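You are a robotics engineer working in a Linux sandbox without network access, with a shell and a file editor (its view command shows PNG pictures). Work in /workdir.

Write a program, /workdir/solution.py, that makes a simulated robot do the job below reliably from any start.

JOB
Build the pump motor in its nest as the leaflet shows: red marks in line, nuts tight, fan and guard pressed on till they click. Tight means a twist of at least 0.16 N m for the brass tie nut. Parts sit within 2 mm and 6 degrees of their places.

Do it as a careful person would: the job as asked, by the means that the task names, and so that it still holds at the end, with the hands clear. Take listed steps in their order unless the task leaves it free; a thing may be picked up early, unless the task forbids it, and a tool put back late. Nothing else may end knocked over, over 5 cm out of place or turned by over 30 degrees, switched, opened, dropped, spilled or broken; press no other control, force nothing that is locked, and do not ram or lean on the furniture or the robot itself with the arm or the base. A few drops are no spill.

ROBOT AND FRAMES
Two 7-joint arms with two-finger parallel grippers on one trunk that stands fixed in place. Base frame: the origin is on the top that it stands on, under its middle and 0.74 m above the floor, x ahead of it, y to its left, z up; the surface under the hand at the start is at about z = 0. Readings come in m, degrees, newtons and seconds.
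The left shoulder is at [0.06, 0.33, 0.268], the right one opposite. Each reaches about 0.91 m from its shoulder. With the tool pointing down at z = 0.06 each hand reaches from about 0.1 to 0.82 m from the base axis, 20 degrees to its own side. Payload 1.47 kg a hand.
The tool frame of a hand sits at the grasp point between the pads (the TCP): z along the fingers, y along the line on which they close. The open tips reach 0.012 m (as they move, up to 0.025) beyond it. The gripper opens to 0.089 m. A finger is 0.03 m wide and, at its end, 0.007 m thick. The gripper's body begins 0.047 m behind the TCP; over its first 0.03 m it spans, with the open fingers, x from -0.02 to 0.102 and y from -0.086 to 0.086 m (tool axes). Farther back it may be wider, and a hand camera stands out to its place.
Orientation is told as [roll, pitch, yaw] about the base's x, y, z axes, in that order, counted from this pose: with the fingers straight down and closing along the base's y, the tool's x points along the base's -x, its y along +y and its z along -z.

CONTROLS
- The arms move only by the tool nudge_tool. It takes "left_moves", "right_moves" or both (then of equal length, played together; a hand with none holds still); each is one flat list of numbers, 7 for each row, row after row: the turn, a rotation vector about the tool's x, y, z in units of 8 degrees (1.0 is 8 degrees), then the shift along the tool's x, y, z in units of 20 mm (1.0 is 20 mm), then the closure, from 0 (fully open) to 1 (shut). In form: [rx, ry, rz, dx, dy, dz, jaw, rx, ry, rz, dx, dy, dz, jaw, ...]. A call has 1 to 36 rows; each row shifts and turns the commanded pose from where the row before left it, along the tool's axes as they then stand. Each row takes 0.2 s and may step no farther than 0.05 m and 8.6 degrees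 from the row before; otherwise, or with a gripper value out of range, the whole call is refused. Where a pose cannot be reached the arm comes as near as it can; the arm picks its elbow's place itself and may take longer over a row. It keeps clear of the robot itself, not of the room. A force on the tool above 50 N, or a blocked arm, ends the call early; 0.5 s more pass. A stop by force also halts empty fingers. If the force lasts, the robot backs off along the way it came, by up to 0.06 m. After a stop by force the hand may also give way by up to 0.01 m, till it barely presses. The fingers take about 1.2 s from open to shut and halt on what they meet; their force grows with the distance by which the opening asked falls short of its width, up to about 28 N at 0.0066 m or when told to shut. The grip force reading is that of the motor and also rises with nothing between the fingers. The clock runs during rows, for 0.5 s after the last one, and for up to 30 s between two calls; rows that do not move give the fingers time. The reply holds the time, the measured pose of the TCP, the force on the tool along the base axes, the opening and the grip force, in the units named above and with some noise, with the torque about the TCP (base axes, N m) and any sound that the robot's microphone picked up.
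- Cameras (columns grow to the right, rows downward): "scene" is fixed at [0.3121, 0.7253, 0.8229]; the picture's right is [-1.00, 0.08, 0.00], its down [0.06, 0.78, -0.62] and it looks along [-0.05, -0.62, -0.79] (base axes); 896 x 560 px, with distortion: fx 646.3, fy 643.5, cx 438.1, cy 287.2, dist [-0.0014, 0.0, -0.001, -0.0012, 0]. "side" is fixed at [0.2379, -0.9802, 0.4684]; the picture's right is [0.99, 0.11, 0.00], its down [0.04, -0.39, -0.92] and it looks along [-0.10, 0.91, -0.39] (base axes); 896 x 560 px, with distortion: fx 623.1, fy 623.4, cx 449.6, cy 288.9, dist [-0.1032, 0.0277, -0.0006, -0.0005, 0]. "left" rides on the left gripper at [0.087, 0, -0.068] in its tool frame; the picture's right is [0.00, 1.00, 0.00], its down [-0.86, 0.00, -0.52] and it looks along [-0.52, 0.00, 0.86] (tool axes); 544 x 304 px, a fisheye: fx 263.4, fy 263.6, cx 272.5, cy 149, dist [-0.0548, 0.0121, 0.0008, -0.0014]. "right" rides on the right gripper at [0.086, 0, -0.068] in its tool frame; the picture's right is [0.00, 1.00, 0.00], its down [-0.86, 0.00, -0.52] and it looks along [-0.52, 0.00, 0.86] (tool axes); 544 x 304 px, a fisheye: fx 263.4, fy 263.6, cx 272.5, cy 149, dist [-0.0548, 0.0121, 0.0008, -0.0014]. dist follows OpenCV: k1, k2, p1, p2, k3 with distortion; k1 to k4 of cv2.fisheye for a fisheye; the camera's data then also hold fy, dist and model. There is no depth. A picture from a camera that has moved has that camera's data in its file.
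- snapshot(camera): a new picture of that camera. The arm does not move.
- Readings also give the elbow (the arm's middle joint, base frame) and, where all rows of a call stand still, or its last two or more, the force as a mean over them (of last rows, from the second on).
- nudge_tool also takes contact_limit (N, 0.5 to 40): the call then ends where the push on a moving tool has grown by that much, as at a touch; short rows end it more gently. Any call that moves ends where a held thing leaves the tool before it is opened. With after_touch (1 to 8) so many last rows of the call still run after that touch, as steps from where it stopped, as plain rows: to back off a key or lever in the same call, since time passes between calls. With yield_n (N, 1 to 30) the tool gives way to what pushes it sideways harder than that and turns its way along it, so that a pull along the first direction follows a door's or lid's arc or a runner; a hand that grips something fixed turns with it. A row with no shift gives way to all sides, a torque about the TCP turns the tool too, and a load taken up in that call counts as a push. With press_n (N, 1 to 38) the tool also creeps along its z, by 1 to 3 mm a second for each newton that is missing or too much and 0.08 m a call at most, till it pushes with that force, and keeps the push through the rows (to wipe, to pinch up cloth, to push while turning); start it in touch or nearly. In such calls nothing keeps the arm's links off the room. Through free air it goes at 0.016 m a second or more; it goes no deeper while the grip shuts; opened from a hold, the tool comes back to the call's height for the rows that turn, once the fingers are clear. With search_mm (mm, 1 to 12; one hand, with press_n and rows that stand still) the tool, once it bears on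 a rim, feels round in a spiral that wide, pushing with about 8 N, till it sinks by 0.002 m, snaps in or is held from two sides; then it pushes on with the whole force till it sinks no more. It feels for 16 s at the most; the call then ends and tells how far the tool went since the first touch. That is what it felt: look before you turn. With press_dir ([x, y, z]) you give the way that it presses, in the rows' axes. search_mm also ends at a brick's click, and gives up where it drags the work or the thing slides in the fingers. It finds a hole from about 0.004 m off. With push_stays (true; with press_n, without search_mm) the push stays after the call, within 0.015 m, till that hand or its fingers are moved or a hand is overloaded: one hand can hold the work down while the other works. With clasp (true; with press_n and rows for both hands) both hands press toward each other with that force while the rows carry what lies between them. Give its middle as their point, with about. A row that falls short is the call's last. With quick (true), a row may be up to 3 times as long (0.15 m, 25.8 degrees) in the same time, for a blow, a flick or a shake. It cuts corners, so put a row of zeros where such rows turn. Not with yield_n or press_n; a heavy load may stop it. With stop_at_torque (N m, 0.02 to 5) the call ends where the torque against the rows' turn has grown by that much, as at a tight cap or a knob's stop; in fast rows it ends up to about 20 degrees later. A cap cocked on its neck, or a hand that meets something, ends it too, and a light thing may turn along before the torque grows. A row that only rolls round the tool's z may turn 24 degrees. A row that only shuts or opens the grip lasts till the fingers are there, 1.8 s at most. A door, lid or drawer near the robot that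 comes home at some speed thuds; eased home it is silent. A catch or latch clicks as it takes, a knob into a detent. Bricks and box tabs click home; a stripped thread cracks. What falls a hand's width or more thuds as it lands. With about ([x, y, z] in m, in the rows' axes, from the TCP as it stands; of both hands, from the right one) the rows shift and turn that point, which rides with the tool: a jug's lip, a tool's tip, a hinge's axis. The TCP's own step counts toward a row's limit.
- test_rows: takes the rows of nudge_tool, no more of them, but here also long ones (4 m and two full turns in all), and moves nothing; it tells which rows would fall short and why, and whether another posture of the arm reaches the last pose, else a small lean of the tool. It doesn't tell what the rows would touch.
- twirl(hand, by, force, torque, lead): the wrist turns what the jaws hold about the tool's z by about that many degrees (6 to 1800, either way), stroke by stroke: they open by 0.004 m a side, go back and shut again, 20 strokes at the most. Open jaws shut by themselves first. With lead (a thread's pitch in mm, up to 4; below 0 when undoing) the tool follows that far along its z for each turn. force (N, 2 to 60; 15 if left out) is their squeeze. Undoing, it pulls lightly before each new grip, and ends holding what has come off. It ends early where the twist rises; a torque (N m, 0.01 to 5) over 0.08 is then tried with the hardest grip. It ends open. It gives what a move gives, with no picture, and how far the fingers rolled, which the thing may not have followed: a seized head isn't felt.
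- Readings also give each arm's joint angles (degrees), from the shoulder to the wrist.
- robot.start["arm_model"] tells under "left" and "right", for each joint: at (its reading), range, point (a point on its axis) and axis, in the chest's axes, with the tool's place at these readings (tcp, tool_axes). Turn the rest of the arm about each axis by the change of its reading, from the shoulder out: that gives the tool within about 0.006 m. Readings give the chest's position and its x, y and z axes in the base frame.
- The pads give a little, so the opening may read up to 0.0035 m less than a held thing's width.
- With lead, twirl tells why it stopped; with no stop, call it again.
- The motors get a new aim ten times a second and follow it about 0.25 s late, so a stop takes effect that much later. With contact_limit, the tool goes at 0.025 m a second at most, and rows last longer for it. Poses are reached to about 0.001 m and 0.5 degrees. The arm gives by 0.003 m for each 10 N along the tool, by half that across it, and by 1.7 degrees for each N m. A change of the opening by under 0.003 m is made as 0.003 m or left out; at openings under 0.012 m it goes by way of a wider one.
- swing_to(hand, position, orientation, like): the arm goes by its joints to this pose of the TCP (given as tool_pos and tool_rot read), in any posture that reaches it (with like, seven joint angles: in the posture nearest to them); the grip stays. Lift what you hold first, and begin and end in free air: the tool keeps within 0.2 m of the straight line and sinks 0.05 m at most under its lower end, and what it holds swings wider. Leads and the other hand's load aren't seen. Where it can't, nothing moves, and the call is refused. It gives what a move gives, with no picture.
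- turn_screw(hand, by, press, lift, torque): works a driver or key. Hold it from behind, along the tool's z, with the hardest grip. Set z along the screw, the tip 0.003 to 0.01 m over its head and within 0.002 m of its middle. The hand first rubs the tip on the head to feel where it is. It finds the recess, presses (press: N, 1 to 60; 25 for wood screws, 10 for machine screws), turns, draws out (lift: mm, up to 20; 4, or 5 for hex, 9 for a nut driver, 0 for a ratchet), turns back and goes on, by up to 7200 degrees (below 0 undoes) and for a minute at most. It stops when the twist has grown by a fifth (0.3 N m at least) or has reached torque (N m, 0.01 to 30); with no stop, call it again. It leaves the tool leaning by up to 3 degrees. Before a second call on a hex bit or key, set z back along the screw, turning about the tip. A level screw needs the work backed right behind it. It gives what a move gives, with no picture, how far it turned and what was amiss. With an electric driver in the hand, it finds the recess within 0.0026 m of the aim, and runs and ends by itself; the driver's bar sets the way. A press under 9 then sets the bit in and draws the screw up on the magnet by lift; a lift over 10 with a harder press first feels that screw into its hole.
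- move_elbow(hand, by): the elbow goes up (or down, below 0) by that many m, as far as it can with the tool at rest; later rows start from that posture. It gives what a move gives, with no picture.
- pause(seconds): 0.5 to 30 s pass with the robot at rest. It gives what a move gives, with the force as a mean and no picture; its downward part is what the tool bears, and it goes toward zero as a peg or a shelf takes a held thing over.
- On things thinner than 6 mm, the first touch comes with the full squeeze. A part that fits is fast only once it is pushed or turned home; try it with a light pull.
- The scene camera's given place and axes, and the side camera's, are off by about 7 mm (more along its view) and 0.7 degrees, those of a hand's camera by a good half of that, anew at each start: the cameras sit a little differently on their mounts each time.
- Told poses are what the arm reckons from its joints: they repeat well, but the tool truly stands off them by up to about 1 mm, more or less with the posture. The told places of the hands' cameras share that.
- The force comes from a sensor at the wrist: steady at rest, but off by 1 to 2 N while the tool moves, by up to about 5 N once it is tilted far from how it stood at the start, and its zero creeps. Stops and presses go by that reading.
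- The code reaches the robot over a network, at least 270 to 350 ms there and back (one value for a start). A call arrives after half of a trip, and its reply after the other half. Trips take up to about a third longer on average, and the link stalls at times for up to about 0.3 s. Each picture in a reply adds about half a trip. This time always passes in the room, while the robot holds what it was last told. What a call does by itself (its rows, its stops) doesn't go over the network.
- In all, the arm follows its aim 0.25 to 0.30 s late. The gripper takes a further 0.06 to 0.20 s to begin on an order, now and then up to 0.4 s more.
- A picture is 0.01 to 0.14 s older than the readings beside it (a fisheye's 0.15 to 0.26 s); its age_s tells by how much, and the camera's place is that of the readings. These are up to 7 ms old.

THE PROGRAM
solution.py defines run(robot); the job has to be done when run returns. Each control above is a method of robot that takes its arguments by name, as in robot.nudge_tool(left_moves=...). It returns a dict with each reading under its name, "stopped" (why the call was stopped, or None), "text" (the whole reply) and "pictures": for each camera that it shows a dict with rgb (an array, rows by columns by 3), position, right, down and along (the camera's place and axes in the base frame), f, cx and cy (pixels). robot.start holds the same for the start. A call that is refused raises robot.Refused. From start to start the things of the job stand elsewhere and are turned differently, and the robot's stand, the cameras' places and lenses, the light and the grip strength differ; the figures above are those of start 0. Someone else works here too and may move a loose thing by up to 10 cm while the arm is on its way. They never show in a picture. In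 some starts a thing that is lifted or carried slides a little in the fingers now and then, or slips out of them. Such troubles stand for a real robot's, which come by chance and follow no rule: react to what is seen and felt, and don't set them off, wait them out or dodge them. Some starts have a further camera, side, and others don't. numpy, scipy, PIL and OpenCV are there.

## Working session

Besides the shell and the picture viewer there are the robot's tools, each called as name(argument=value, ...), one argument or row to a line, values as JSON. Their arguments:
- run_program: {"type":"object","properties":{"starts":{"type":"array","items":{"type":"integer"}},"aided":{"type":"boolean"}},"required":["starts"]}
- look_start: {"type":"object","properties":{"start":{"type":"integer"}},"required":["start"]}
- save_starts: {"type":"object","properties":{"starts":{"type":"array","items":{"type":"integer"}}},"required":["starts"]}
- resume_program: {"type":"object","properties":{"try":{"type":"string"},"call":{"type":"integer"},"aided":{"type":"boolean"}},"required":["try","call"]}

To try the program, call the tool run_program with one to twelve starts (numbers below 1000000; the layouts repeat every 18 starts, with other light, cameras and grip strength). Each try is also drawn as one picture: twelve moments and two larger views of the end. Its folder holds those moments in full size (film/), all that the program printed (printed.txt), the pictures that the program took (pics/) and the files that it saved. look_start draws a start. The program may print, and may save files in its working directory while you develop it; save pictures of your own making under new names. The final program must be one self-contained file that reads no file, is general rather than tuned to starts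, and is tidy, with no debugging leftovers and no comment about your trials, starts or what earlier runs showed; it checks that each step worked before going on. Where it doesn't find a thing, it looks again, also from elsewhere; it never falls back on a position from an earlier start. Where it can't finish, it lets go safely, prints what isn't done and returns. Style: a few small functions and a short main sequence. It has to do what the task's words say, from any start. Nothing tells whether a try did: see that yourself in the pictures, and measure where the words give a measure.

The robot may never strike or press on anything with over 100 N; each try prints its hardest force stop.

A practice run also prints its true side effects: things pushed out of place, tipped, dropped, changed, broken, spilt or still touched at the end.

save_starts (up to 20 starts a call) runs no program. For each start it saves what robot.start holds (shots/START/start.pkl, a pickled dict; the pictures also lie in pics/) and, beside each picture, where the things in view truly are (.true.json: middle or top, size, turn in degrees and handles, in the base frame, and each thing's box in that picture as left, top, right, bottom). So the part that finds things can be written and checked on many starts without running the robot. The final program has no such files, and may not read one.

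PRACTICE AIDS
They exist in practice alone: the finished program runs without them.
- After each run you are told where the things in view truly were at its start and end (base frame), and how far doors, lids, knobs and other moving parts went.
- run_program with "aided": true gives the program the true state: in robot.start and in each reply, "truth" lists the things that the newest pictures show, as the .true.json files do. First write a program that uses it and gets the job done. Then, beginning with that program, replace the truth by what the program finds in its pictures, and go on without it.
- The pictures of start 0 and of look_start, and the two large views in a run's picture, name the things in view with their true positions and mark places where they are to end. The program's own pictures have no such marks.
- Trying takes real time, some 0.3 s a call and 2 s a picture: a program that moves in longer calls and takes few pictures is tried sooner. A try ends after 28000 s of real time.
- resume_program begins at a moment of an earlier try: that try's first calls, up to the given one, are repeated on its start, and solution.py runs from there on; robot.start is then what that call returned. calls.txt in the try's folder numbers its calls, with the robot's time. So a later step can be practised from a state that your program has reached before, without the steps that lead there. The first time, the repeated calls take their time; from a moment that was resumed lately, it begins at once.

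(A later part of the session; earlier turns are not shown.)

```bash
cd /workdir && cat src/p5* src/p7*
```

```text
# ---------------------------------------------------------------- the work cell

# Obstacles are upright cylinders: x, y, radius, bottom, top.
MAST = np.array([(0, 0, 0.049, 0, 0.085)]
                + [(x, 0, 0.031, 0.083, 0.112) for x in np.linspace(-0.085, 0.05, 6)]
                + [(0.01 - 0.18 * z, 0, 0.025, z - 0.03, z + 0.03) for z in np.arange(0.14, 0.8, 0.06)])
ARM_FOOT = np.array([(0, 0, 0.065, 0, 0.015), (0, 0, 0.05, 0, 0.2), (0, 0, 0.07, 0.2, 0.33), (-0.06, 0, 0.025, 0, 0.07)])
FOOT_CORES = np.array([(0.016, 0, 0, 0.06, 0.06), (-0.025, 0, 0, 0.06, 0.06)])
UPPER_ARM = np.array([(0, 0, 0.1, 0.2, 0.55)])
LEAFLET = np.array([0.193, 0.42, 0.265])
WALL_BEHIND_NEST = 0.46
LEAST_ROOM = 0.012
JOINT_SWEEP = np.radians([0.5, 0.5, 0.3, 0.4, 0.25, 0.3, 0.1])
CHART_STEP = 5 * MM
CHART = grid([0.25, 0, 0], 0.85, CHART_STEP)


def distance_to(balls, cylinders):
    """The room that is left between each ball and its nearest cylinder."""
    aside = np.hypot(balls[:, :1] - cylinders[:, 0], balls[:, 1:2] - cylinders[:, 1]) - cylinders[:, 2]
    above = np.maximum(balls[:, 2:3] - cylinders[:, 4], cylinders[:, 3] - balls[:, 2:3])
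    room = np.where((aside > 0) & (above > 0), np.hypot(aside, above), np.maximum(aside, above))
    return room.min(1) - balls[:, 3]


def around(balls):
    """Cylinders round balls."""
    x, y, z, radius = balls.T
    return np.column_stack([x, y, radius, z - radius, z + radius])


def visible(points, eye, cylinders):
    """Which of some points no cylinder hides from an eye."""
    rays = points + np.linspace(0.01, 0.8, 40)[:, None, None] * (eye - points)
    room = distance_to(np.c_[rays.reshape(-1, 3), np.zeros(rays.size // 3)], cylinders)
    return room.reshape(len(rays), -1).min(0) > 0.5 * MM


class Cell:
    """The robot and what it knows of the bench."""

    def __init__(self, robot):
        self.robot, self.reading = robot, robot.start
        self.arms = [Arm(self, name) for name in ("left", "right")]
        self.nest = self.leaflet = self.motor = None
        self.things = []        # the loose parts whose places are known
        self.lost = []          # where parts were last that have to be looked for
        self.built = []         # the parts that are home
        self.spoilt = []        # arms and tool poses with which a grasp failed
        self.blanks = []        # places where the fingers shut on nothing
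        self.refused = []       # arms and places that they couldn't swing to
        self.doubts = 0         # how often the part in question didn't show where it was thought to be
        self.clicks = 0
        self.shown = None       # the latest view of the motor past an empty hand
        self.covered = np.ones(CHART.shape[:2], np.float32)     # 0 where the bench was seen bare

    def call(self, control, **arguments):
        self.reading = getattr(self.robot, control)(**arguments)
        self.clicks += "snap" in self.reading["text"].partition("heard")[2]
        for arm in self.arms:
            arm.check_hold()
        return self.reading

    def other(self, arm):
        return self.arms[arm is self.arms[0]]

    @property
    def ceiling(self):
        """The height that clears every loose part, wherever it stands."""
        return max(step.kind.height for step in STEPS[min(len(self.built), len(STEPS) - 1):]) + 6 * MM

    def lose(self, thing):
        self.things.remove(thing)
        self.lost.append(thing)

    def step_of(self, kind):
        return next(step for step in STEPS[len(self.built):] if step.kind is kind)

    def obstacles(self, things=(), arm=None):
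        """Cylinders for the robot's stand and some things. A swinging arm keeps off its own foot, and well off the other."""
        feet = [ARM_FOOT + [*each.shoulder[:2], (0.015 if each is arm else 0.04) * bool(arm), 0, 0] for each in self.arms]
        return np.concatenate([MAST] + feet + [thing.cylinders for thing in things])

    def shunned(self, arm):
        """Cylinders for what the robot keeps an arm clear of even in slow moves."""
        return np.concatenate([MAST, np.concatenate([ARM_FOOT, UPPER_ARM]) + [*self.other(arm).shoulder[:2], 0, 0, 0]])

    def others(self, thing=None):
        return [each for each in self.things + self.built if each is not thing]

    def screen(self, view, sought=None):
        """Leaves the robot, the leaflet and the known parts out of a view, but not a sought part before them."""
        deep, wide, high = LEAFLET
        face = [(deep * (up - 1) / 2, aside * wide, up * high)
                for up in np.linspace(0.06, 0.94, 12) for aside in np.linspace(-0.465, 0.465, 16)]
        links = [arm.balls(arm.joints)[1][:8 - 2 * (arm is view.arm)] * [1, 1, 1, 0.85] for arm in self.arms]
        balls = np.concatenate([np.column_stack([carry(self.leaflet, face), np.full(len(face), 0.016)]), *links])
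        solids, whole = self.obstacles(self.others(sought)), view.usable.copy()
        view.hide(np.concatenate([around(balls), solids]))
        self.chart(copy.copy(view))
        shown = sought.balls[visible(sought.balls[:, :3], view.eye, solids), :3] if sought else []
        if len(shown):
            halo = (shown[:, None] + 2 * MM * CIRCLE).reshape(-1, 3)
            view.usable = np.maximum(view.usable, whole * cv2.fillConvexPoly(0 * whole, view.silhouette(halo), 1))
        return view

    def chart(self, view):
        """Notes where a view shows bare bench. The bench under a part that lies plainly on it counts as bare."""
        view.usable = view.usable.copy()
        for thing in self.others() + [arm.load for arm in self.arms if arm.held]:
            view.hide(thing.cylinders, 6 * MM)
        near = norm(CHART[..., :2] - view.eye[:2], axis=-1) < 0.65 * view.eye[2]
        bare, seen = view.bare(CHART[near])
        covered, points = np.where(seen, ~bare, self.covered[near]), np.c_[CHART[near], 0 * seen]
        for thing in self.things:
            covered *= not thing.plain or distance_to(points, thing.cylinders * [1, 1, 1, 0, 1]) > 4 * MM
        self.covered[near] = covered

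    def crowding(self, balls):
        """The share of the low ones among these balls that come down on something else than bare bench."""
        low = balls[balls[:, 2] - balls[:, 3] < 0.03]
        rims = low[:, None, :2] + (low[:, None, 3:] + 2 * MM) * [(1, 0), (-1, 0), (0, 1), (0, -1)]
        return float(np.mean(sample(self.covered, (rims - CHART[0, 0, :2])[..., ::-1] / CHART_STEP))) if len(low) else 0.0

    def room_at_wall(self, balls):
        """The room that is left to the wall and to the leaflet before it."""
        x, y, z = carry(inv(self.leaflet), balls[:, :3]).T
        deep, wide, high = LEAFLET
        slope = (z * deep - (x + deep / 2) * high) / np.hypot(deep, high)
        leaflet = np.max([slope, np.abs(y) - wide / 2, z - high, np.abs(x) - deep / 2], 0) - 0.012
        wall = WALL_BEHIND_NEST - carry(inv(self.nest), balls[:, :3])[:, 0]
        return float(np.min(np.minimum(wall, leaflet) - balls[:, 3]))

    def room(self, arm, joints, obstacles, floor, shape=None):
        """The least room that an arm has in a posture."""
        hand, links = arm.balls(joints, shape)
        outer = np.concatenate([hand, links[-3:]])
        return min(distance_to(outer, obstacles).min(), self.room_at_wall(np.concatenate([hand, links])),
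                   np.min(outer[:, 2] - outer[:, 3]) - floor)

    def posture(self, arm, pose, obstacles, floor, margin, shape=None, **options):
        """A posture for a pose with so much room all round, or None."""
        if distance_to(moved_balls(pose, arm.shape if shape is None else shape), obstacles).min() < margin:
            return None
        joints = arm.posture(pose, **options)
        return joints if joints is not None and self.room(arm, joints, obstacles, floor, shape) >= margin else None

    def reaches(self, arm, pose, shape):
        """Whether an arm can creep to a pose. Folded to its limit, it swings its elbow aside, which needs room all round."""
        swivels = (0, 25, -25, 50, -50, 75, -75) if self.room_at_wall(np.array([[*arm.shoulder, 0.36]])) > 0 else (0,)
        return self.posture(arm, pose, self.shunned(arm), -5 * MM, 0, shape, swivels=swivels, leaning=-110) is not None

    def room_at_feet(self, balls):
        """The room that is left to the zones round the arms' feet that the robot doesn't let a finger into."""
        return min(distance_to(balls, FOOT_CORES + [*arm.shoulder[:2], 0, 0, 0]).min() for arm in self.arms) - 0.073

    def refuses(self, arm, pose):
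        return any(by is arm and norm(pose[:3, 3] - place) < 0.03 for by, place in self.refused)

    def aloft(self, arm, pose, shape=None):
        """A posture for a pose in free air, or None."""
        if self.refuses(arm, pose):
            return None
        return self.posture(arm, pose, self.obstacles(self.built, arm), self.ceiling, LEAST_ROOM, shape)

    def gateway(self, arm, pose, shape):
        """A pose that an arm can swing to, level with a given one and near it, and its posture; or None."""
        post = min(self.obstacles(), key=lambda cylinder: apart(cylinder, pose[:3, 3]) - cylinder[2])
        for aside, askew in [(0, 0), *itertools.product((0.04, 0.08, 0.12), (0, 40, -40))]:
            gate = shifted(pose, aside * direction(bearing(pose[:2, 3] - post[:2]) + askew))
            joints = self.aloft(arm, gate, shape)
            if joints is not None:
                return gate, joints
        return None

    def route(self, arm, pose, joints):
        """Postures that lead an arm to a pose by free ways: straight, over the top, or round about."""
        other, floor = self.other(arm), self.ceiling
        obstacles = np.concatenate([self.obstacles(self.built, arm), other.cylinders(other.joints)])
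        ends = [(end, self.room(arm, end, obstacles, floor) - 0.004) for end in (arm.joints, joints)]

        def free(stops, margin):
            for a, b in itertools.pairwise(stops):
                for between in np.linspace(a, b, 3 + int(np.abs(b - a) @ JOINT_SWEEP / 0.025))[1:]:
                    needed = min(margin, *(room + 0.04 * np.abs(between - end) @ JOINT_SWEEP for end, room in ends))
                    if self.room(arm, between, obstacles, floor) < needed:
                        return False
            return True

        for height in (0, 0.17, 0.22, 0.27, 0.33):
            stops = [arm.posture(shifted(end, (height - end[2, 3]) * UP))
                     for end in (arm.pose, pose) if end[2, 3] < height - 0.02]
            stops = [arm.joints] + [stop for stop in stops if stop is not None] + [joints]
            if not any(self.refuses(arm, arm.chain(stop)[0]) for stop in stops[1:-1]) and free(stops, 0.02):
                return stops
        trees, dice = ([[arm.joints]], [[joints]]), np.random.default_rng(0)
        for attempt in range(300):
            toward = (arm.joints[0] + dice.uniform() * (joints[0] - arm.joints[0])) * np.sign(arm.axes[0, 2])
            toward += dice.normal(0, 10 + attempt / 10)
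            place = arm.shoulder * [1, 1, 0] + dice.uniform(0.14, 0.45) * direction(toward) + dice.uniform(0.17, 0.5) * UP
            between = tool_pose(place, toward + dice.uniform(-160, 160))
            stop = None if self.refuses(arm, between) else arm.posture(between)
            margin = 0.02 if attempt < 60 else LEAST_ROOM
            if stop is None or self.room(arm, stop, obstacles, floor) < margin:
                continue
            joined = []
            for tree in trees:
                nearest = sorted(tree, key=lambda way: np.abs(way[-1] - stop).sum() + 40 * len(way))[:2]
                way = next((way for way in nearest if free([way[-1], stop], margin)), None)
                if way is not None:
                    tree.append(way + [stop])
                    joined.append(way)
            if len(joined) == 2:
                return joined[0] + [stop] + joined[1][::-1]
        return None

    def travel(self, arm, pose, joints):
        """Swings an arm to a pose. Tells whether it got there."""
        stops = self.route(arm, pose, joints)
        for a, b in itertools.pairwise(stops or []):
            for stop in np.linspace(a, b, 2 + int(abs(b[0] - a[0]) / 80))[1:]:
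                goal = pose if np.allclose(stop, joints) else arm.chain(stop)[0]
                try:
                    if arm.swing(goal, stop)["stopped"]:
                        return False
                except self.robot.Refused:
                    self.refused.append((arm, goal[:3, 3]))
                    return False
        return stops is not None and arm.off(pose) < 5 * MM

    def parkings(self, arm):
        """Poses and postures out of the way, as far to the arm's own side as the wall allows."""
        inward = bearing(self.nest[:3, 3] - arm.shoulder)
        for toward, radius in itertools.product((95, 70, 45, 20, 0, -20, -40), (0.42, 0.3)):
            sweep = [arm.shoulder + radius * direction(on) for on in np.linspace(inward, arm.side * toward, 8)]
            if self.room_at_wall(np.array([(x, y, 0.4, 0.09) for x, y, _ in sweep])) < 0:
                continue
            for twist in (0, 90, -90):
                pose = tool_pose(sweep[-1] * [1, 1, 0] + 0.38 * UP, arm.side * toward + twist)
                joints = self.posture(arm, pose, self.obstacles((), arm), self.ceiling, 0.03)
                if joints is not None:
                    yield pose, joints
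                    break

    def make_way(self, arm, joints):
        """Parks the other arm. Tells whether it is clear of this one's next posture."""
        other = self.other(arm)

        def apart_at(posture):
            return distance_to(np.concatenate(arm.balls(joints)), other.cylinders(posture)).min() > 0.02

        if not (other.parked and apart_at(other.joints)):
            spots = itertools.islice((spot for spot in self.parkings(other) if apart_at(spot[1])), 3)
            other.parked = any(self.travel(other, *spot) for spot in spots)
        return apart_at(other.joints)

    def look_at(self, target, higher=0.0, places=None, arms=None, headings=range(0, 360, 30)):
        """A screened view of a point from as straight above as can be, or None.

        Places for the camera are: how far aside, toward where, and how much higher still."""
        if places is None:
            places = [(0, 0, 0), (0, 0, 0.04), (0, 0, 0.1), *itertools.product((0.05, 0.1, 0.16), range(0, 360, 45), (0, 0.06))]
        options, failures = [], 0
        for arm, heading, (aside, toward, still_higher) in itertools.product(arms or self.arms, headings, places):
            eye = np.r_[target[:2], self.ceiling + 0.135 + higher + still_higher] + aside * direction(toward)
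            pitch = 20 + 50 * higher + np.degrees(np.arctan2((target - eye) @ direction(heading), eye[2] - target[2]))
            roll = abs(wrap(heading - bearing(target - arm.shoulder)))
            cost = 10 * aside + 8 * still_higher + 0.3 * arm.parked + roll / 500 + abs(apart(target, arm.shoulder) - 0.38) / 2
            options.append((cost, arm, eye, tool_pose([0, 0, 0], heading, pitch)))
        for _, arm, eye, pose in sorted(options, key=lambda option: option[0]):
            pose, sight = shifted(pose, eye - carry(pose, CAMERA)), np.linspace(eye, target, 24)
            sight = np.column_stack([sight, np.full(len(sight), 0.012)])[sight[:, 2] > target[2] + 0.04]
            joints = self.aloft(arm, pose) if distance_to(sight, self.obstacles(self.built)).min() > 0 else None
            if joints is None:
                continue
            if self.make_way(arm, joints) and self.travel(arm, pose, joints):
                return self.screen(arm.look())
            failures += 1
            if failures == 8:
                break
        return None

# ---------------------------------------------------------------- planning grasps

LEAST_LEAN, MOST_LEAN = -43, 63
BY_THE_NEST = 0.15      # within this distance the motor may be in the way of a hand
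DIRECT, BY_STANDING, BY_LAYING = range(3)      # a part goes home at once, or is first stood up or laid on its side
PAD_CORNERS = MM * np.array([(x, 0, z) for x in (-15, 15) for z in (0, -35)])
PAD_SHIFTS = MM * np.array([(x, 0, z) for x in range(-24, 25, 2) for z in np.arange(-14, 22, 1.0)])


@dataclass
class Way:
    """A way for an arm: a swing to a gate in free air, then straight moves through some poses toward a goal."""
    arm: Arm
    gate: np.ndarray
    joints: np.ndarray
    poses: list
    goal: np.ndarray


@dataclass
class Taking:
    """A way to take a part."""
    way: Way
    thing: Thing
    grasp: np.ndarray       # the tool's pose in the part's frame
    rank: int


def approach_gap(kind):
    return min(kind.width * MM + 0.016, WIDEST)


def setting(kind, axes):
    """How a hand with these axes in a part's frame sets it down, at which lean, and how far a squat part tips by itself."""
    standing, slack = lean_of(kind.rest[2, :3] @ axes), 23 * (kind.height < 0.02)
    for rank, lean in ((BY_STANDING, standing), (BY_LAYING, wrap(standing - 90)), (BY_LAYING, wrap(standing + 90))):
        if LEAST_LEAN < lean < MOST_LEAN + slack:
            return rank, min(lean, 60), max(lean - 60, 0)
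    return None, 0, 0


def grasp_of(kind, axes, ups, least=None):
    """The tool's pose in a part's frame with the pads on it, and clear of the bench with any of these ways up; or None.

    The pads lie well on the part or, if a least cover is given, reach no farther ahead than that takes."""
    reach = tip_reach(kind.width * MM)
    if axes[2, 2] < -0.999:
        return backed(frame(np.array([kind.middle, 0, kind.tips]) * MM, axes), reach)
    line = np.array([(kind.middle, 0, z) for z in np.arange(kind.band[0] + 0.5, kind.band[1])]) * MM
    tips = line[min(len(line) // 2, 18)] + PAD_SHIFTS @ axes.T
    corners = tips[:, None] + PAD_CORNERS @ axes.T
    clear = corners[..., 2].min(1) > (kind.ledge + 1.4) * MM
    for up in ups:
        clear &= (corners @ up).min(1) > np.min(kind.skin @ up) + 1.4 * MM
    x, _, z = np.moveaxis((line - tips[:, None]) @ axes, -1, 0) / MM
    cover = np.clip(np.min([15 - np.abs(x), -z, z + 30], 0), 0, 6).sum(1)
    clear &= cover >= (least or max(5, 0.6 * np.max(clear * cover)))
    costs = tips @ (axes[:, 2] - ups[0] * (ups[0] @ axes[:, 2])) if least else 30 * norm(PAD_SHIFTS, axis=1) - cover
    hand, solid = hand_shape(approach_gap(kind)), Thing(kind, frame())
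    for index in sorted(np.flatnonzero(clear), key=costs.__getitem__):
        grasp = backed(frame(tips[index], axes), reach)
        if distance_to(moved_balls(grasp, hand[hand[:, 3] > 0.01]), solid.cylinders).min() > 1.5 * MM:
            return grasp
    return None


def grasps(thing, rank, hemmed):
    """The grasps of one rank that a hand can get at a part as it lies: the part, the grasp and how awkward it is.

    For a part that is hemmed in, there are more of them, and shallow ones too."""
    kind, depths = thing.kind, ((None, 0), (14, 0.3), (4, 0.9))[:3 if hemmed and rank > DIRECT else 1]
    pitches = range(-180, 180, 10 if kind.headings is ANY_WAY and thing.plain and not hemmed else 5)
    for thing, heading, pitch in itertools.product([thing, thing.flipped][:1 + kind.reversible], kind.headings, pitches):
        axes = tool_pose([0, 0, 0], heading, pitch)[:3, :3]
        up, (result, lean, tip) = thing.pose[2, :3] @ axes, setting(kind, axes)
        suits = thing.plain and pitch == 0 if rank == DIRECT else result == rank
        if suits and LEAST_LEAN < lean_of(up) < MOST_LEAN and abs(up[1]) < (0.7 if pitch == 0 else 0.14):
            for least, shallow in depths:
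                grasp = grasp_of(kind, axes, [axes @ up, axes @ tool_pose([0, 0, 0], 0, lean)[2, :3]], least)
                if grasp is not None:
                    yield thing, grasp, abs(lean_of(up)) / 40 + abs(lean) / 40 + tip / 15 + abs(up[1]) + shallow


def way_down(cell, arm, goal, held, obstacles, shut=False):
    """The way down to a low pose, clear for the open or shut hand and for the held part; or None.

    It is upright, or else ends along the fingers. Its poses are one high up and one from where the camera shows the part."""
    hand, stand = hand_shape(0 if shut else approach_gap(held.kind)), cell.obstacles()
    if distance_to(moved_balls(goal, hand), obstacles).min() < 1.5 * MM or not cell.reaches(arm, goal, hand):
        return None
    shape = np.concatenate([hand, held.balls])
    over = np.max(carry(goal, held.balls[:, :3])[:, 2]) + 0.03 - carry(goal, [0, 0, 0.025])[2]
    for bend in [shifted(goal, over * UP)] + [shifted(backed(goal, back), 4 * MM * UP) for back in (0.05, 0.09, 0.14)]:
        balls = moved_balls(bend, shape)
        high = shifted(bend, max(cell.ceiling + 0.02 - np.min(balls[:, 2] - balls[:, 3]), 0.04) * UP)
        poses = np.concatenate([np.linspace(goal, bend, 8)[1:], np.linspace(bend, high, 8)[1:]])
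        free = (all(distance_to(moved_balls(pose, balls), solids).min() > 1.5 * MM
                    for pose in poses for balls, solids in ((hand, obstacles), (held.balls, stand)))
                and all(visible(carry(goal, held.balls[::3, :3]), carry(pose, CAMERA), stand).mean() > 0.7 for pose in (high, bend)))
        gateway = free and cell.reaches(arm, bend, hand) and cell.reaches(arm, high, hand) and cell.gateway(arm, high, shape)
        if gateway:
            return Way(arm, *gateway, [high, bend], goal)
    return None


def fittings(cell, step, arm, held):
    """Ways to bring a held part home, best first. Their poses are beside the seat, high over it, and just over the motor."""
    obstacles = cell.obstacles([thing for thing in cell.things if thing.kind is not step.kind])
    grasp, hand = inv(held.pose), hand_shape(step.kind.width * MM + 0.006)
    bottom = step.seat[2, 3] + step.kind.skin[:, 2].min()
    low = max([thing.cylinders[:, 4].max() for thing in cell.built], default=0.02) + 0.022 - bottom
    spins = [spin for spin in range(0, 360, step.kind.period or 15)
             if np.abs(wrap(yaw_of(grasp) + spin - np.array(step.headings))).min() < 7.6]
    outward = bearing(cell.motor[:3, 3] - arm.shoulder) - yaw_of(cell.motor) - yaw_of(grasp)
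    spins.sort(key=lambda spin: abs(wrap(spin - outward)))
    for (aside, leeway), spin in itertools.product(((0.045, 0.02), (0.02, 4 * MM)), spins):
        home = cell.motor @ step.seat @ upright([0, 0, 0], spin) @ grasp
        high = shifted(home, max(low, cell.ceiling + 0.02 - bottom) * UP)
        poses = [high @ frame([-aside, 0, 0]), high, shifted(home, low * UP)]
        strokes = [home @ upright([0, 0, 0], twist) for twist in (-95, -50, 50, 95) if step.kind is NUT]
        free = (all(distance_to(moved_balls(pose, hand), obstacles).min() > room
                    for some, room in (([home, *poses], 4 * MM), (strokes, leeway)) for pose in some)
                and all(cell.reaches(arm, pose, hand) for pose in [home, *poses[:2]]))
        gateway = free and cell.gateway(arm, poses[0], hand_shape(step.kind.width * MM, held))
        if gateway:
            yield Way(arm, *gateway, poses, home)


def takings(cell, thing, worst=BY_LAYING):
    """Ways to take a part, best first. A grasp comes late if a like one has failed, and not at all if two have."""
    obstacles, hand, fits = cell.obstacles(cell.others(thing)), hand_shape(approach_gap(thing.kind)), {}
    hemmed = distance_to(thing.balls, cell.obstacles()).min() < 0.04
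    for rank in range(worst + 1):
        options = []
        for (posed, grasp, awkward), arm in itertools.product(grasps(thing, rank, hemmed), cell.arms):
            pose = posed.pose @ grasp
            place, balls = pose[:3, 3], moved_balls(pose, hand)
            blame = sum(max(2 - np.abs(pose - each).sum(), 0) for by, each in cell.spoilt
                        if by is arm and apart(place, each[:3, 3]) < 0.03)
            room, reach = cell.room_at_feet(balls), apart(place, arm.shoulder)
            tight = max(0.03 - distance_to(balls[balls[:, 3] > 0.015], cell.shunned(arm)).min(), 0) + 5 * max(4 * MM - room, 0)
            cost = (awkward + blame + 8 * cell.crowding(balls) + 40 * tight + 0.3 * arm.parked
                    + abs(wrap(yaw_of(pose) - bearing(place - arm.shoulder))) / 360 + 3 * abs(reach - 0.4) + 5 * max(0.2 - reach, 0))
            options += [(cost, arm, posed, grasp)] * bool(blame < 3.6 and room > -2 * MM)
        for _, arm, posed, grasp in sorted(options, key=lambda option: option[0]):
            held, key = Thing(thing.kind, inv(grasp)), (arm, round(yaw_of(grasp)) * bool(thing.kind.period))
            if rank == DIRECT and key not in fits:
                fits[key] = any(fittings(cell, cell.step_of(thing.kind), arm, held))
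            way = (rank > DIRECT or fits[key]) and way_down(cell, arm, posed.pose @ grasp, held, obstacles)
            if way:
                yield Taking(way, posed, grasp, rank)


def only_by_corners(cell, thing):
    """Whether a part is flat, and its best grasp leans so far that only a corner of each pad would hold it."""
    flat = thing.plain and thing.kind.band[1] - max(thing.kind.ledge, 0) <= 10
    return flat and any(abs(lean_of(best.way.goal[2, :3])) > 27 for best in itertools.islice(takings(cell, thing), 1))


def pushings(cell, thing):
    """Ways to push a part into the open with the side of the shut fingers, best first."""
    hand, obstacles, options = hand_shape(0), cell.obstacles(cell.others(thing)), []
    for toward, facing, roll in itertools.product(range(0, 360, 10), (0, 180), range(-56, 57, 4)):
        behind = thing.centre * [1, 1, 0] + 2.5 * MM * UP - (thing.kind.radius + 0.02) * direction(toward)
        start = tool_pose(behind, toward + facing) @ frame(axes=turn([1, 0, 0], roll))
        start = start @ frame([0, -7.5 * MM * np.sign(roll), -tip_reach(0)])
        shifts = np.outer(np.linspace(0, 0.075, 8), direction(toward))
        swept = np.concatenate([moved_balls(shifted(start, shift), hand) for shift in shifts])
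        rooms = [distance_to(moved_balls(frame(shift), thing.balls), obstacles).min() for shift in shifts]
        room = min(cell.room_at_feet(swept), distance_to(swept, obstacles).min())
        if room > MM and min(rooms) > rooms[0] - 2 * MM and rooms[-1] > rooms[0] + 0.01:
            options.append((cell.crowding(swept) / 20 - min(room, 0.01) - rooms[-1] / 4, start, shifted(start, shifts[-1])))
    for (_, start, end), arm in itertools.product(sorted(options, key=lambda option: option[0]), cell.arms):
        way = way_down(cell, arm, start, Thing(thing.kind, inv(start) @ thing.pose), cell.obstacles(cell.others()), shut=True)
        if way and cell.reaches(arm, end, hand):
            yield replace(way, poses=[*way.poses, start], goal=end)


def bare_spots(cell, arm, kind, lean):
    """Places on the bench at which an arm may set a part down; first the roomy ones that both hands reach with ease."""
    spots = CHART[::4, ::4].reshape(-1, 3)
    room = np.minimum(ndimage.distance_transform_edt(cell.covered < 0.5)[::4, ::4].ravel() * CHART_STEP,
                      distance_to(np.c_[spots + 0.01 * UP, 0 * spots[:, 0]], cell.obstacles(cell.others())))
    own, other, nest = (norm(spots[:, :2] - point[:2], axis=1) for point in (arm.shoulder, cell.other(arm).shoulder, cell.nest[:3, 3]))
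    costs = (np.abs(own - 0.4 - 0.2 * np.sin(np.radians(lean))) + np.maximum(np.abs(other - 0.45) - 0.12, 0) + 0.3 * nest
             + 3 * np.maximum(0.2 - spots[:, 0], 0) + 6 * np.maximum(kind.radius + 0.04 - room, 0))
    order = np.argsort(costs)
    return spots[order[(room[order] > 0.035) & (nest[order] > BY_THE_NEST + 0.01)]]


def puttings(cell, arm):
    """Ways to set the held part down so that it is better to take, each with the part as it will then lie."""
    held, obstacles = arm.held, cell.obstacles(cell.others())
    rank, lean, _ = setting(held.kind, held.pose[:3, :3].T)
    rank = rank or BY_LAYING
    spots, misses, offered = bare_spots(cell, arm, held.kind, lean)[:400], 0, []
    for choosy, spot, twist in itertools.product((True, False), spots, (0, 90, -90, 45, -45, 150, -150)):
        if choosy and misses > 60 or sum(apart(spot, each) < 0.05 for each in offered) >= 2:
            continue
        pose = tool_pose([0, 0, 0], bearing(spot - arm.shoulder) + twist, lean)
        thing = Thing(held.kind, pose @ held.pose)
        pose = shifted(pose, spot - [*thing.centre[:2], thing.balls[:, 2].min()])
        thing = Thing(held.kind, pose @ held.pose)
        balls = moved_balls(pose, hand_shape(approach_gap(held.kind), held))
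        if cell.crowding(balls) or distance_to(balls, obstacles).min() < 8 * MM:
            continue
        way = way_down(cell, arm, pose, held, obstacles)
        if way and choosy and not any(takings(cell, thing.levelled if rank == BY_STANDING else thing, rank - 1)):
            misses += 1
        elif way:
            offered.append(spot)
            yield way, thing
```

```bash
cd /workdir && cat src/p8*
```

```text
# ---------------------------------------------------------------- handling parts

NUT_TORQUE, LEAST_TORQUE = 0.24, 0.165
PITCH = 1 * MM
NUT_RUN = 1800          # degrees that stop a nut short of its ear; drawn down on one side alone, the crankcase would cock
FOLDED_ELBOW = 177      # degrees beyond which the robot can't twirl
PLATE_WIDTH = 0.043     # of the eccentric


def enter(cell, way):
    """Brings a hand to the first pose of a way, if it can follow all of it."""
    arm, poses = way.arm, [*way.poses, way.goal]
    if not (cell.make_way(arm, way.joints) and arm.may_follow(way.joints, poses)
            and cell.travel(arm, way.gate, way.joints) and arm.can_follow(poses, 0.03)):
        return False
    arm.descend(poses[:1])
    return True


def push_out(cell, thing):
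    """Slides a part out of a tight corner; it then has to be looked for. Tells whether there was a way."""
    for way in itertools.islice(pushings(cell, thing), 20):
        way.arm.open_to(0)
        if enter(cell, way):
            cell.lose(thing)
            way.arm.descend([*way.poses[1:], way.goal])
            return True
    return False


def reach_over(cell, wanted):
    """Brings an open hand high over a part, or else over a neighbour that may be in the way. Returns that and its taking."""
    if only_by_corners(cell, wanted) and push_out(cell, wanted):
        raise Mishap(f"the {wanted.kind.name} had to be pushed into the open")
    for thing in sorted(cell.things, key=lambda thing: apart(thing.centre, wanted.centre)):
        for taking in itertools.islice(takings(cell, thing), 150 * (apart(thing.centre, wanted.centre) < 0.13)):
            if abs(taking.way.arm.asked_gap - approach_gap(thing.kind)) > MM:
                taking.way.arm.open_to(approach_gap(thing.kind))
            if enter(cell, taking.way):
                return thing, taking
    if not push_out(cell, wanted):
        cell.lose(wanted)
    raise Mishap(f"no hand could grip the {wanted.kind.name} where it was")


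def take(cell, wanted):
    """Grips a part, or a neighbour that is in its way, and lifts it."""
    thing, taking = reach_over(cell, wanted)
    arm, kind, planned, bend = taking.way.arm, thing.kind, taking.way.goal, taking.way.poses[-1]
    cell.spoilt.append((arm, planned))
    views = [cell.screen(arm.look(), thing)]
    thing = confirm(cell, thing, judge(views, taking.thing))
    arm.descend([bend])
    views.append(cell.screen(arm.look(), thing))
    thing = confirm(cell, thing, measure(views if judge(views[1:], thing)[0] > 0.6 else views[1:], thing))
    pose = (fit_part(views[1:], thing, 2, 0.2, 0.05)[1] if thing.plain else thing).pose @ taking.grasp
    if norm(pose[:3, 3] - planned[:3, 3]) > 8 * MM or np.abs(pose - planned).max() > 0.15 or thing.plain != taking.thing.plain:
        raise Mishap(f"the {kind.name} lies otherwise than it seemed")
    back = bend[:3, 3] - planned[:3, 3]
    arm.way = [point + pose[:3, 3] - planned[:3, 3] for point in [bend[:3, 3], *arm.way]]
    if not arm.move(shifted(pose, back * 0.01 / norm(back)), 5 * MM, contact_limit=5)["stopped"]:
        arm.move(pose, 2.5 * MM, contact_limit=5)
    if arm.off(pose) > 3 * MM:
        raise Mishap(f"the fingers didn't get round the {kind.name}")
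    arm.grip()
    if not -4 * MM < arm.gap - kind.width * MM < 3 * MM:
        cell.lose(thing)
        cell.blanks.append(thing.centre)
        arm.open_to(approach_gap(kind))
        raise Mishap(f"the fingers didn't close on the {kind.name}")
    held = inv(arm.pose) @ pose @ inv(taking.grasp)
    held[1, 3] = inv(taking.grasp)[1, 3]
    cell.things.remove(thing)
    cell.spoilt.pop()
    arm.held, arm.source = Thing(kind, held), replace(taking.way, goal=arm.pose)
    arm.withdraw()
    return taking


def set_aside(cell, arm):
    """Sets the held part down on a bare spot, or else where it came from."""
    for way, thing in itertools.islice(puttings(cell, arm), 30):
        arm.withdraw()
        if enter(cell, way):
            cell.screen(arm.look())
            if cell.crowding(thing.balls) == 0:
                break
    else:
        way, thing = arm.source, Thing(arm.held.kind, arm.source.goal @ arm.held.pose)
        arm.withdraw()
        if not enter(cell, way):
            raise Trouble(f"there is no spot for the {thing.kind.name}")
    arm.descend([way.poses[-1], shifted(way.goal, 0.014 * UP)])
    for _ in range(2):
        if arm.pose[2, 3] > way.goal[2, 3] + 2.5 * MM:
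            arm.move(shifted(way.goal, -5 * MM * UP), 0.8 * MM, contact_limit=3)
    arm.open_to(approach_gap(thing.kind))
    if thing.plain:
        cell.things.append(thing.levelled)
    else:
        cell.lost.append(thing)
    arm.withdraw()


def line_up(cell, ways):
    """Brings a hand over the motor, which it measures. Returns the arm and its pose at the goal."""
    way = next((way for way in itertools.islice(ways, 12) if enter(cell, way)), None)
    if way is None:
        raise Mishap("the hand can't get over the motor")
    arm, place, views = way.arm, inv(cell.motor) @ way.goal, [way.arm.look()]
    arm.descend(way.poses[1:])
    views.append(arm.look())
    worths, (first, second) = zip(*(sight_motor(cell, view, arm.held) for view in views))
    if max(worths) < 0.18:
        raise Trouble("the motor doesn't show in its nest")
    cell.motor = upright((first + second)[:3, 3] * [0.5, 0.5, 0], yaw_of(first + second))
    return arm, cell.motor @ place


def reach_in(cell, step, grasps, gap):
    """Lowers an open hand round a part that is home, with one of some grasps. Returns the arm."""
    ways = (way for arm in sorted(cell.arms, key=lambda arm: arm.parked) for grasp in grasps
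            for way in itertools.islice(fittings(cell, step, arm, Thing(step.kind, inv(grasp))), 3))
    arm, pose = line_up(cell, ways)
    arm.open_to(gap)
    arm.descend([frame([*pose[:2, 3], arm.pose[2, 3]], pose[:3, :3]), shifted(pose, 0.012 * UP)])
    if arm.move(pose, 2 * MM, rest=2, contact_limit=4)["stopped"] and arm.off(pose) > 2.5 * MM:
        raise Mishap(f"the fingers can't get round the {step.kind.name}")
    return arm


def step_back(cell, arm):
    """Takes the empty hand off the motor, and a picture of it on the way."""
    arm.withdraw(but=1)
    cell.shown = arm.look()
    arm.withdraw()


def thread_catches(arm, free):
    """Turns the held nut a little where it bears. Tells whether it then stays under a light pull, beyond a free force."""
    arm.move(arm.pose @ upright([0, 0, 0], 30), press_n=7)
    arm.rise(9 * MM, MM, rest=3)
    pull = free - arm.read("wrist_force")[2]
    arm.rise(-6 * MM, MM, rest=3)
    return pull > 2.5


def insert(arm, step, home):
    """Lowers the held part to its seat, feeling for the way in where it catches."""
    def at(height):
        return shifted(home, (height - step.place[2]) * MM * UP)

    def short():
        return (arm.pose[2, 3] - home[2, 3]) / MM - step.drop

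    free, deepest = arm.read("wrist_force")[2], step.place[2] + step.drop - 4
    arm.way.insert(0, np.r_[home[:2, 3], arm.pose[2, 3]])
    for height, row in ((step.entry + 6, 5), (step.entry + 4, 2), (step.entry - 6, 1), (deepest, 1.2)):
        if height >= deepest and arm.move(at(height), row * MM, rest=2, contact_limit=4)["stopped"]:
            break
    if short() > 2.5:
        arm.nudge(arm.still(3), press_n=8, search_mm=3)
        arm.way[0][:2] = arm.pose[:2, 3]
    if short() > 2.5 and not (step.kind is NUT and thread_catches(arm, free)):
        raise Mishap(f"the {step.kind.name} stuck short of its seat")


def stroke_nut(arm, start, degrees):
    """Turns a nut in short strokes about a pose of the hand. Tells whether it became tight."""
    for count in range(round(degrees / 120)):
        arm.open_to(NUT.width * MM + 0.008)
        arm.move(start @ upright([0, 0, count * PITCH / 3], -60))
        arm.grip()
        if arm.gap < NUT.width * MM - 0.004:
            return False
        reply = arm.move(start @ upright([0, 0, (count + 1) * PITCH / 3], 60), stop_at_torque=LEAST_TORQUE + 0.01)
        if reply["stopped"]:
            return "the torque grew" in reply["text"]
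    return False


def screw_on(cell, arm, degrees, **options):
    """Turns the nut between the fingers, by short strokes where the arm has no room to twirl. Tells whether it became tight."""
    start, loose = arm.pose, [arm.load] if arm.held else []
    arm.held, text = None, "no room" * bool(arm.joints[3] > FOLDED_ELBOW)
    while degrees > 30 and not text:
        reply = cell.call("twirl", hand=arm.name, by=degrees, force=15, lead=PITCH / MM, **options)
        degrees, text = degrees - max(abs(reply["fingers rolled"]), 100), reply["text"].partition("stopped")[2]
    reached = re.search(r"at about ([\d.]+) N m", text)
    if "no room" in text:
        tight = stroke_nut(arm, start, degrees)
    else:
        tight = float(reached[1]) > LEAST_TORQUE if reached else "rose to the torque" in text
    empty = arm.gap < NUT.width * MM - 0.004
    arm.open_to(NUT.width * MM + 0.01)
    if empty:
        cell.lost += loose
        raise Mishap("the nut is not on its stud")
    return tight


def tighten(cell, step):
    """Tightens a nut that has been run down. Tells whether it is tight."""
    arm = reach_in(cell, step, [grasp_of(NUT, tool_pose([0, 0, 0], 0)[:3, :3], [])], approach_gap(NUT))
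    tight = screw_on(cell, arm, 900, torque=NUT_TORQUE)
    arm.withdraw()
    return tight


def align_marks(cell, step):
    """Turns the eccentric by the corners of its plate till the red marks are in line. Tells whether they are."""
    for bound in (2.5, 2.5, 3, 4):
        angle = mark_angle(cell, cell.shown)
        if abs(angle) < bound:
            return True
        spin = float(np.clip(angle, -12, 12))
        grasps = [upright([0, 0, 0], spin) @ backed(tool_pose([0.018, 0, 0.004], heading), tip_reach(PLATE_WIDTH))
                  for heading in (0, 180)]
        arm = reach_in(cell, step, grasps, PLATE_WIDTH + 0.0055)
        arm.open_to(PLATE_WIDTH - 0.003)
        arm.move(cell.motor @ upright([0, 0, 0], -spin) @ inv(cell.motor) @ arm.pose, rest=2)
        arm.open_to(PLATE_WIDTH + 0.0055)
        step_back(cell, arm)
    return False


def press_on(cell, arm, clicks):
    """Presses the held part on till it has clicked: in the grip, or else with the fingertips on its top."""
    kind, top = arm.held.kind, arm.load.position[2] + arm.held.kind.height
    if cell.clicks == clicks:
        arm.rise(-0.016, 0.5 * MM, contact_limit=27)
    for force in (32, 40):
        if cell.clicks == clicks:
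            arm.open_to(max(arm.gap, kind.width * MM + 0.006) if arm.held else arm.asked_gap)
            arm.rise(top + 0.012 + tip_reach(0.014) - arm.pose[2, 3], 0.01)
            arm.open_to(0.014)
            arm.rise(-0.008, 0.002, contact_limit=4)
            arm.rise(-0.015 - force * 0.3 * MM, 0.8 * MM, contact_limit=force)
    if cell.clicks == clicks:
        raise Trouble(f"the {kind.name} doesn't click")


def fit(cell, step):
    """Brings a part home. Tells whether it could be taken for that."""
    taking = take(cell, whereabouts(cell, step.kind))
    if taking.rank != DIRECT or taking.thing.kind is not step.kind:
        return False
    arm, clicks = taking.way.arm, cell.clicks
    insert(arm, step, line_up(cell, fittings(cell, step, arm, arm.held))[1])
    if step.kind is NUT:
        screw_on(cell, arm, NUT_RUN)
    elif step.kind in (FAN, GUARD):
        press_on(cell, arm, clicks)
    if arm.held:
        arm.open_to(step.kind.width * MM + 0.006)
    step_back(cell, arm)
    if not (seated(cell, cell.shown, step) or seated(cell, arm.look(), step)):
        raise Trouble(f"the {step.kind.name} doesn't sit right")
    cell.built.append(Thing(step.kind, cell.motor @ step.seat))
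    return True


def lay_flat(cell, step):
    """Takes up a part that leans on something else. Tells whether it lies flat."""
    thing = whereabouts(cell, step.kind)
    return thing.aslant < 12 or not take(cell, thing)


def clear_nest(cell, step):
    """Takes up a part that the motor would keep the hands from by the time of its step. Tells whether there is none."""
    whereabouts(cell, step.kind)
    later = copy.copy(cell)
    later.built = [Thing(each.kind, cell.motor @ each.seat) for each in STEPS[:STEPS.index(step)]]
    later.things = [thing for thing in cell.things if any(thing.kind is each.kind for each in STEPS[len(later.built):])]
    near = [thing for thing in cell.things if thing.kind is step.kind and apart(thing.centre, cell.nest[:3, 3]) < BY_THE_NEST]
    return not any(take(cell, thing) for thing in near if not any(takings(later, thing, DIRECT)))


def free_hands(cell):
    """Brings the hands up and sets down what they hold."""
    for arm in cell.arms:
        arm.withdraw()
        if arm.held:
            set_aside(cell, arm)


def persist(cell, action, step):
    """Repeats an action till it has worked."""
    cell.refused, cell.doubts = [], 0
    for _ in range(14):
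        try:
            free_hands(cell)
            if action(cell, step):
                return
        except (Mishap, cell.robot.Refused) as mishap:
            print(f"Trying again: {mishap}.")
    raise Trouble(f"the {step.kind.name} can't be handled")


def take_stock(cell, survey):
    """Finds every part, the bulky ones first. Moves those that lean on something or stand too near the nest."""
    survey += filter(None, (cell.look_at(spot, 0.145) for spot in carry(cell.nest, SURVEY)))
    for step in map(cell.step_of, BULKY_FIRST):
        thing = locate(cell, step.kind, survey)
        persist(cell, lay_flat, step)
        for view in survey:
            view.hide(thing.cylinders, 5 * MM)
        if thing not in cell.things:
            survey += filter(None, [cell.look_at(thing.centre)])
    for step in STEPS[1:]:
        persist(cell, clear_nest, step)


def assemble(cell, step):
    """Does a step of the leaflet. The nuts are tightened once both are on; what goes on the eccentric may turn it."""
    persist(cell, fit, step)
    if step is NUT_STEPS[-1]:
        for each in NUT_STEPS:
            persist(cell, tighten, each)
    if step.kind in (ECCENTRIC, RED_BEARING, ROD):
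        persist(cell, align_marks, ECCENTRIC_STEP)


def clear_hands(cell):
    """Sets down what is still held and parks the arms."""
    for _ in range(2):
        try:
            free_hands(cell)
            for arm in cell.arms if cell.motor is not None else ():
                arm.parked = arm.parked or any(cell.travel(arm, *spot) for spot in cell.parkings(arm))
            return
        except (Mishap, Trouble, cell.robot.Refused) as trouble:
            print(f"The hands are not clear: {trouble}.")


def run(robot):
    cell = Cell(robot)
    try:
        find_nest(cell)
        take_stock(cell, calibrate_cameras(cell))
        for step in STEPS:
            assemble(cell, step)
        print("The pump motor is built.")
    except (Trouble, Mishap, robot.Refused) as trouble:
        print(f"Stopped: {trouble}. Not fitted: {', '.join(step.kind.name for step in STEPS[len(cell.built):])}.")
    clear_hands(cell)
```

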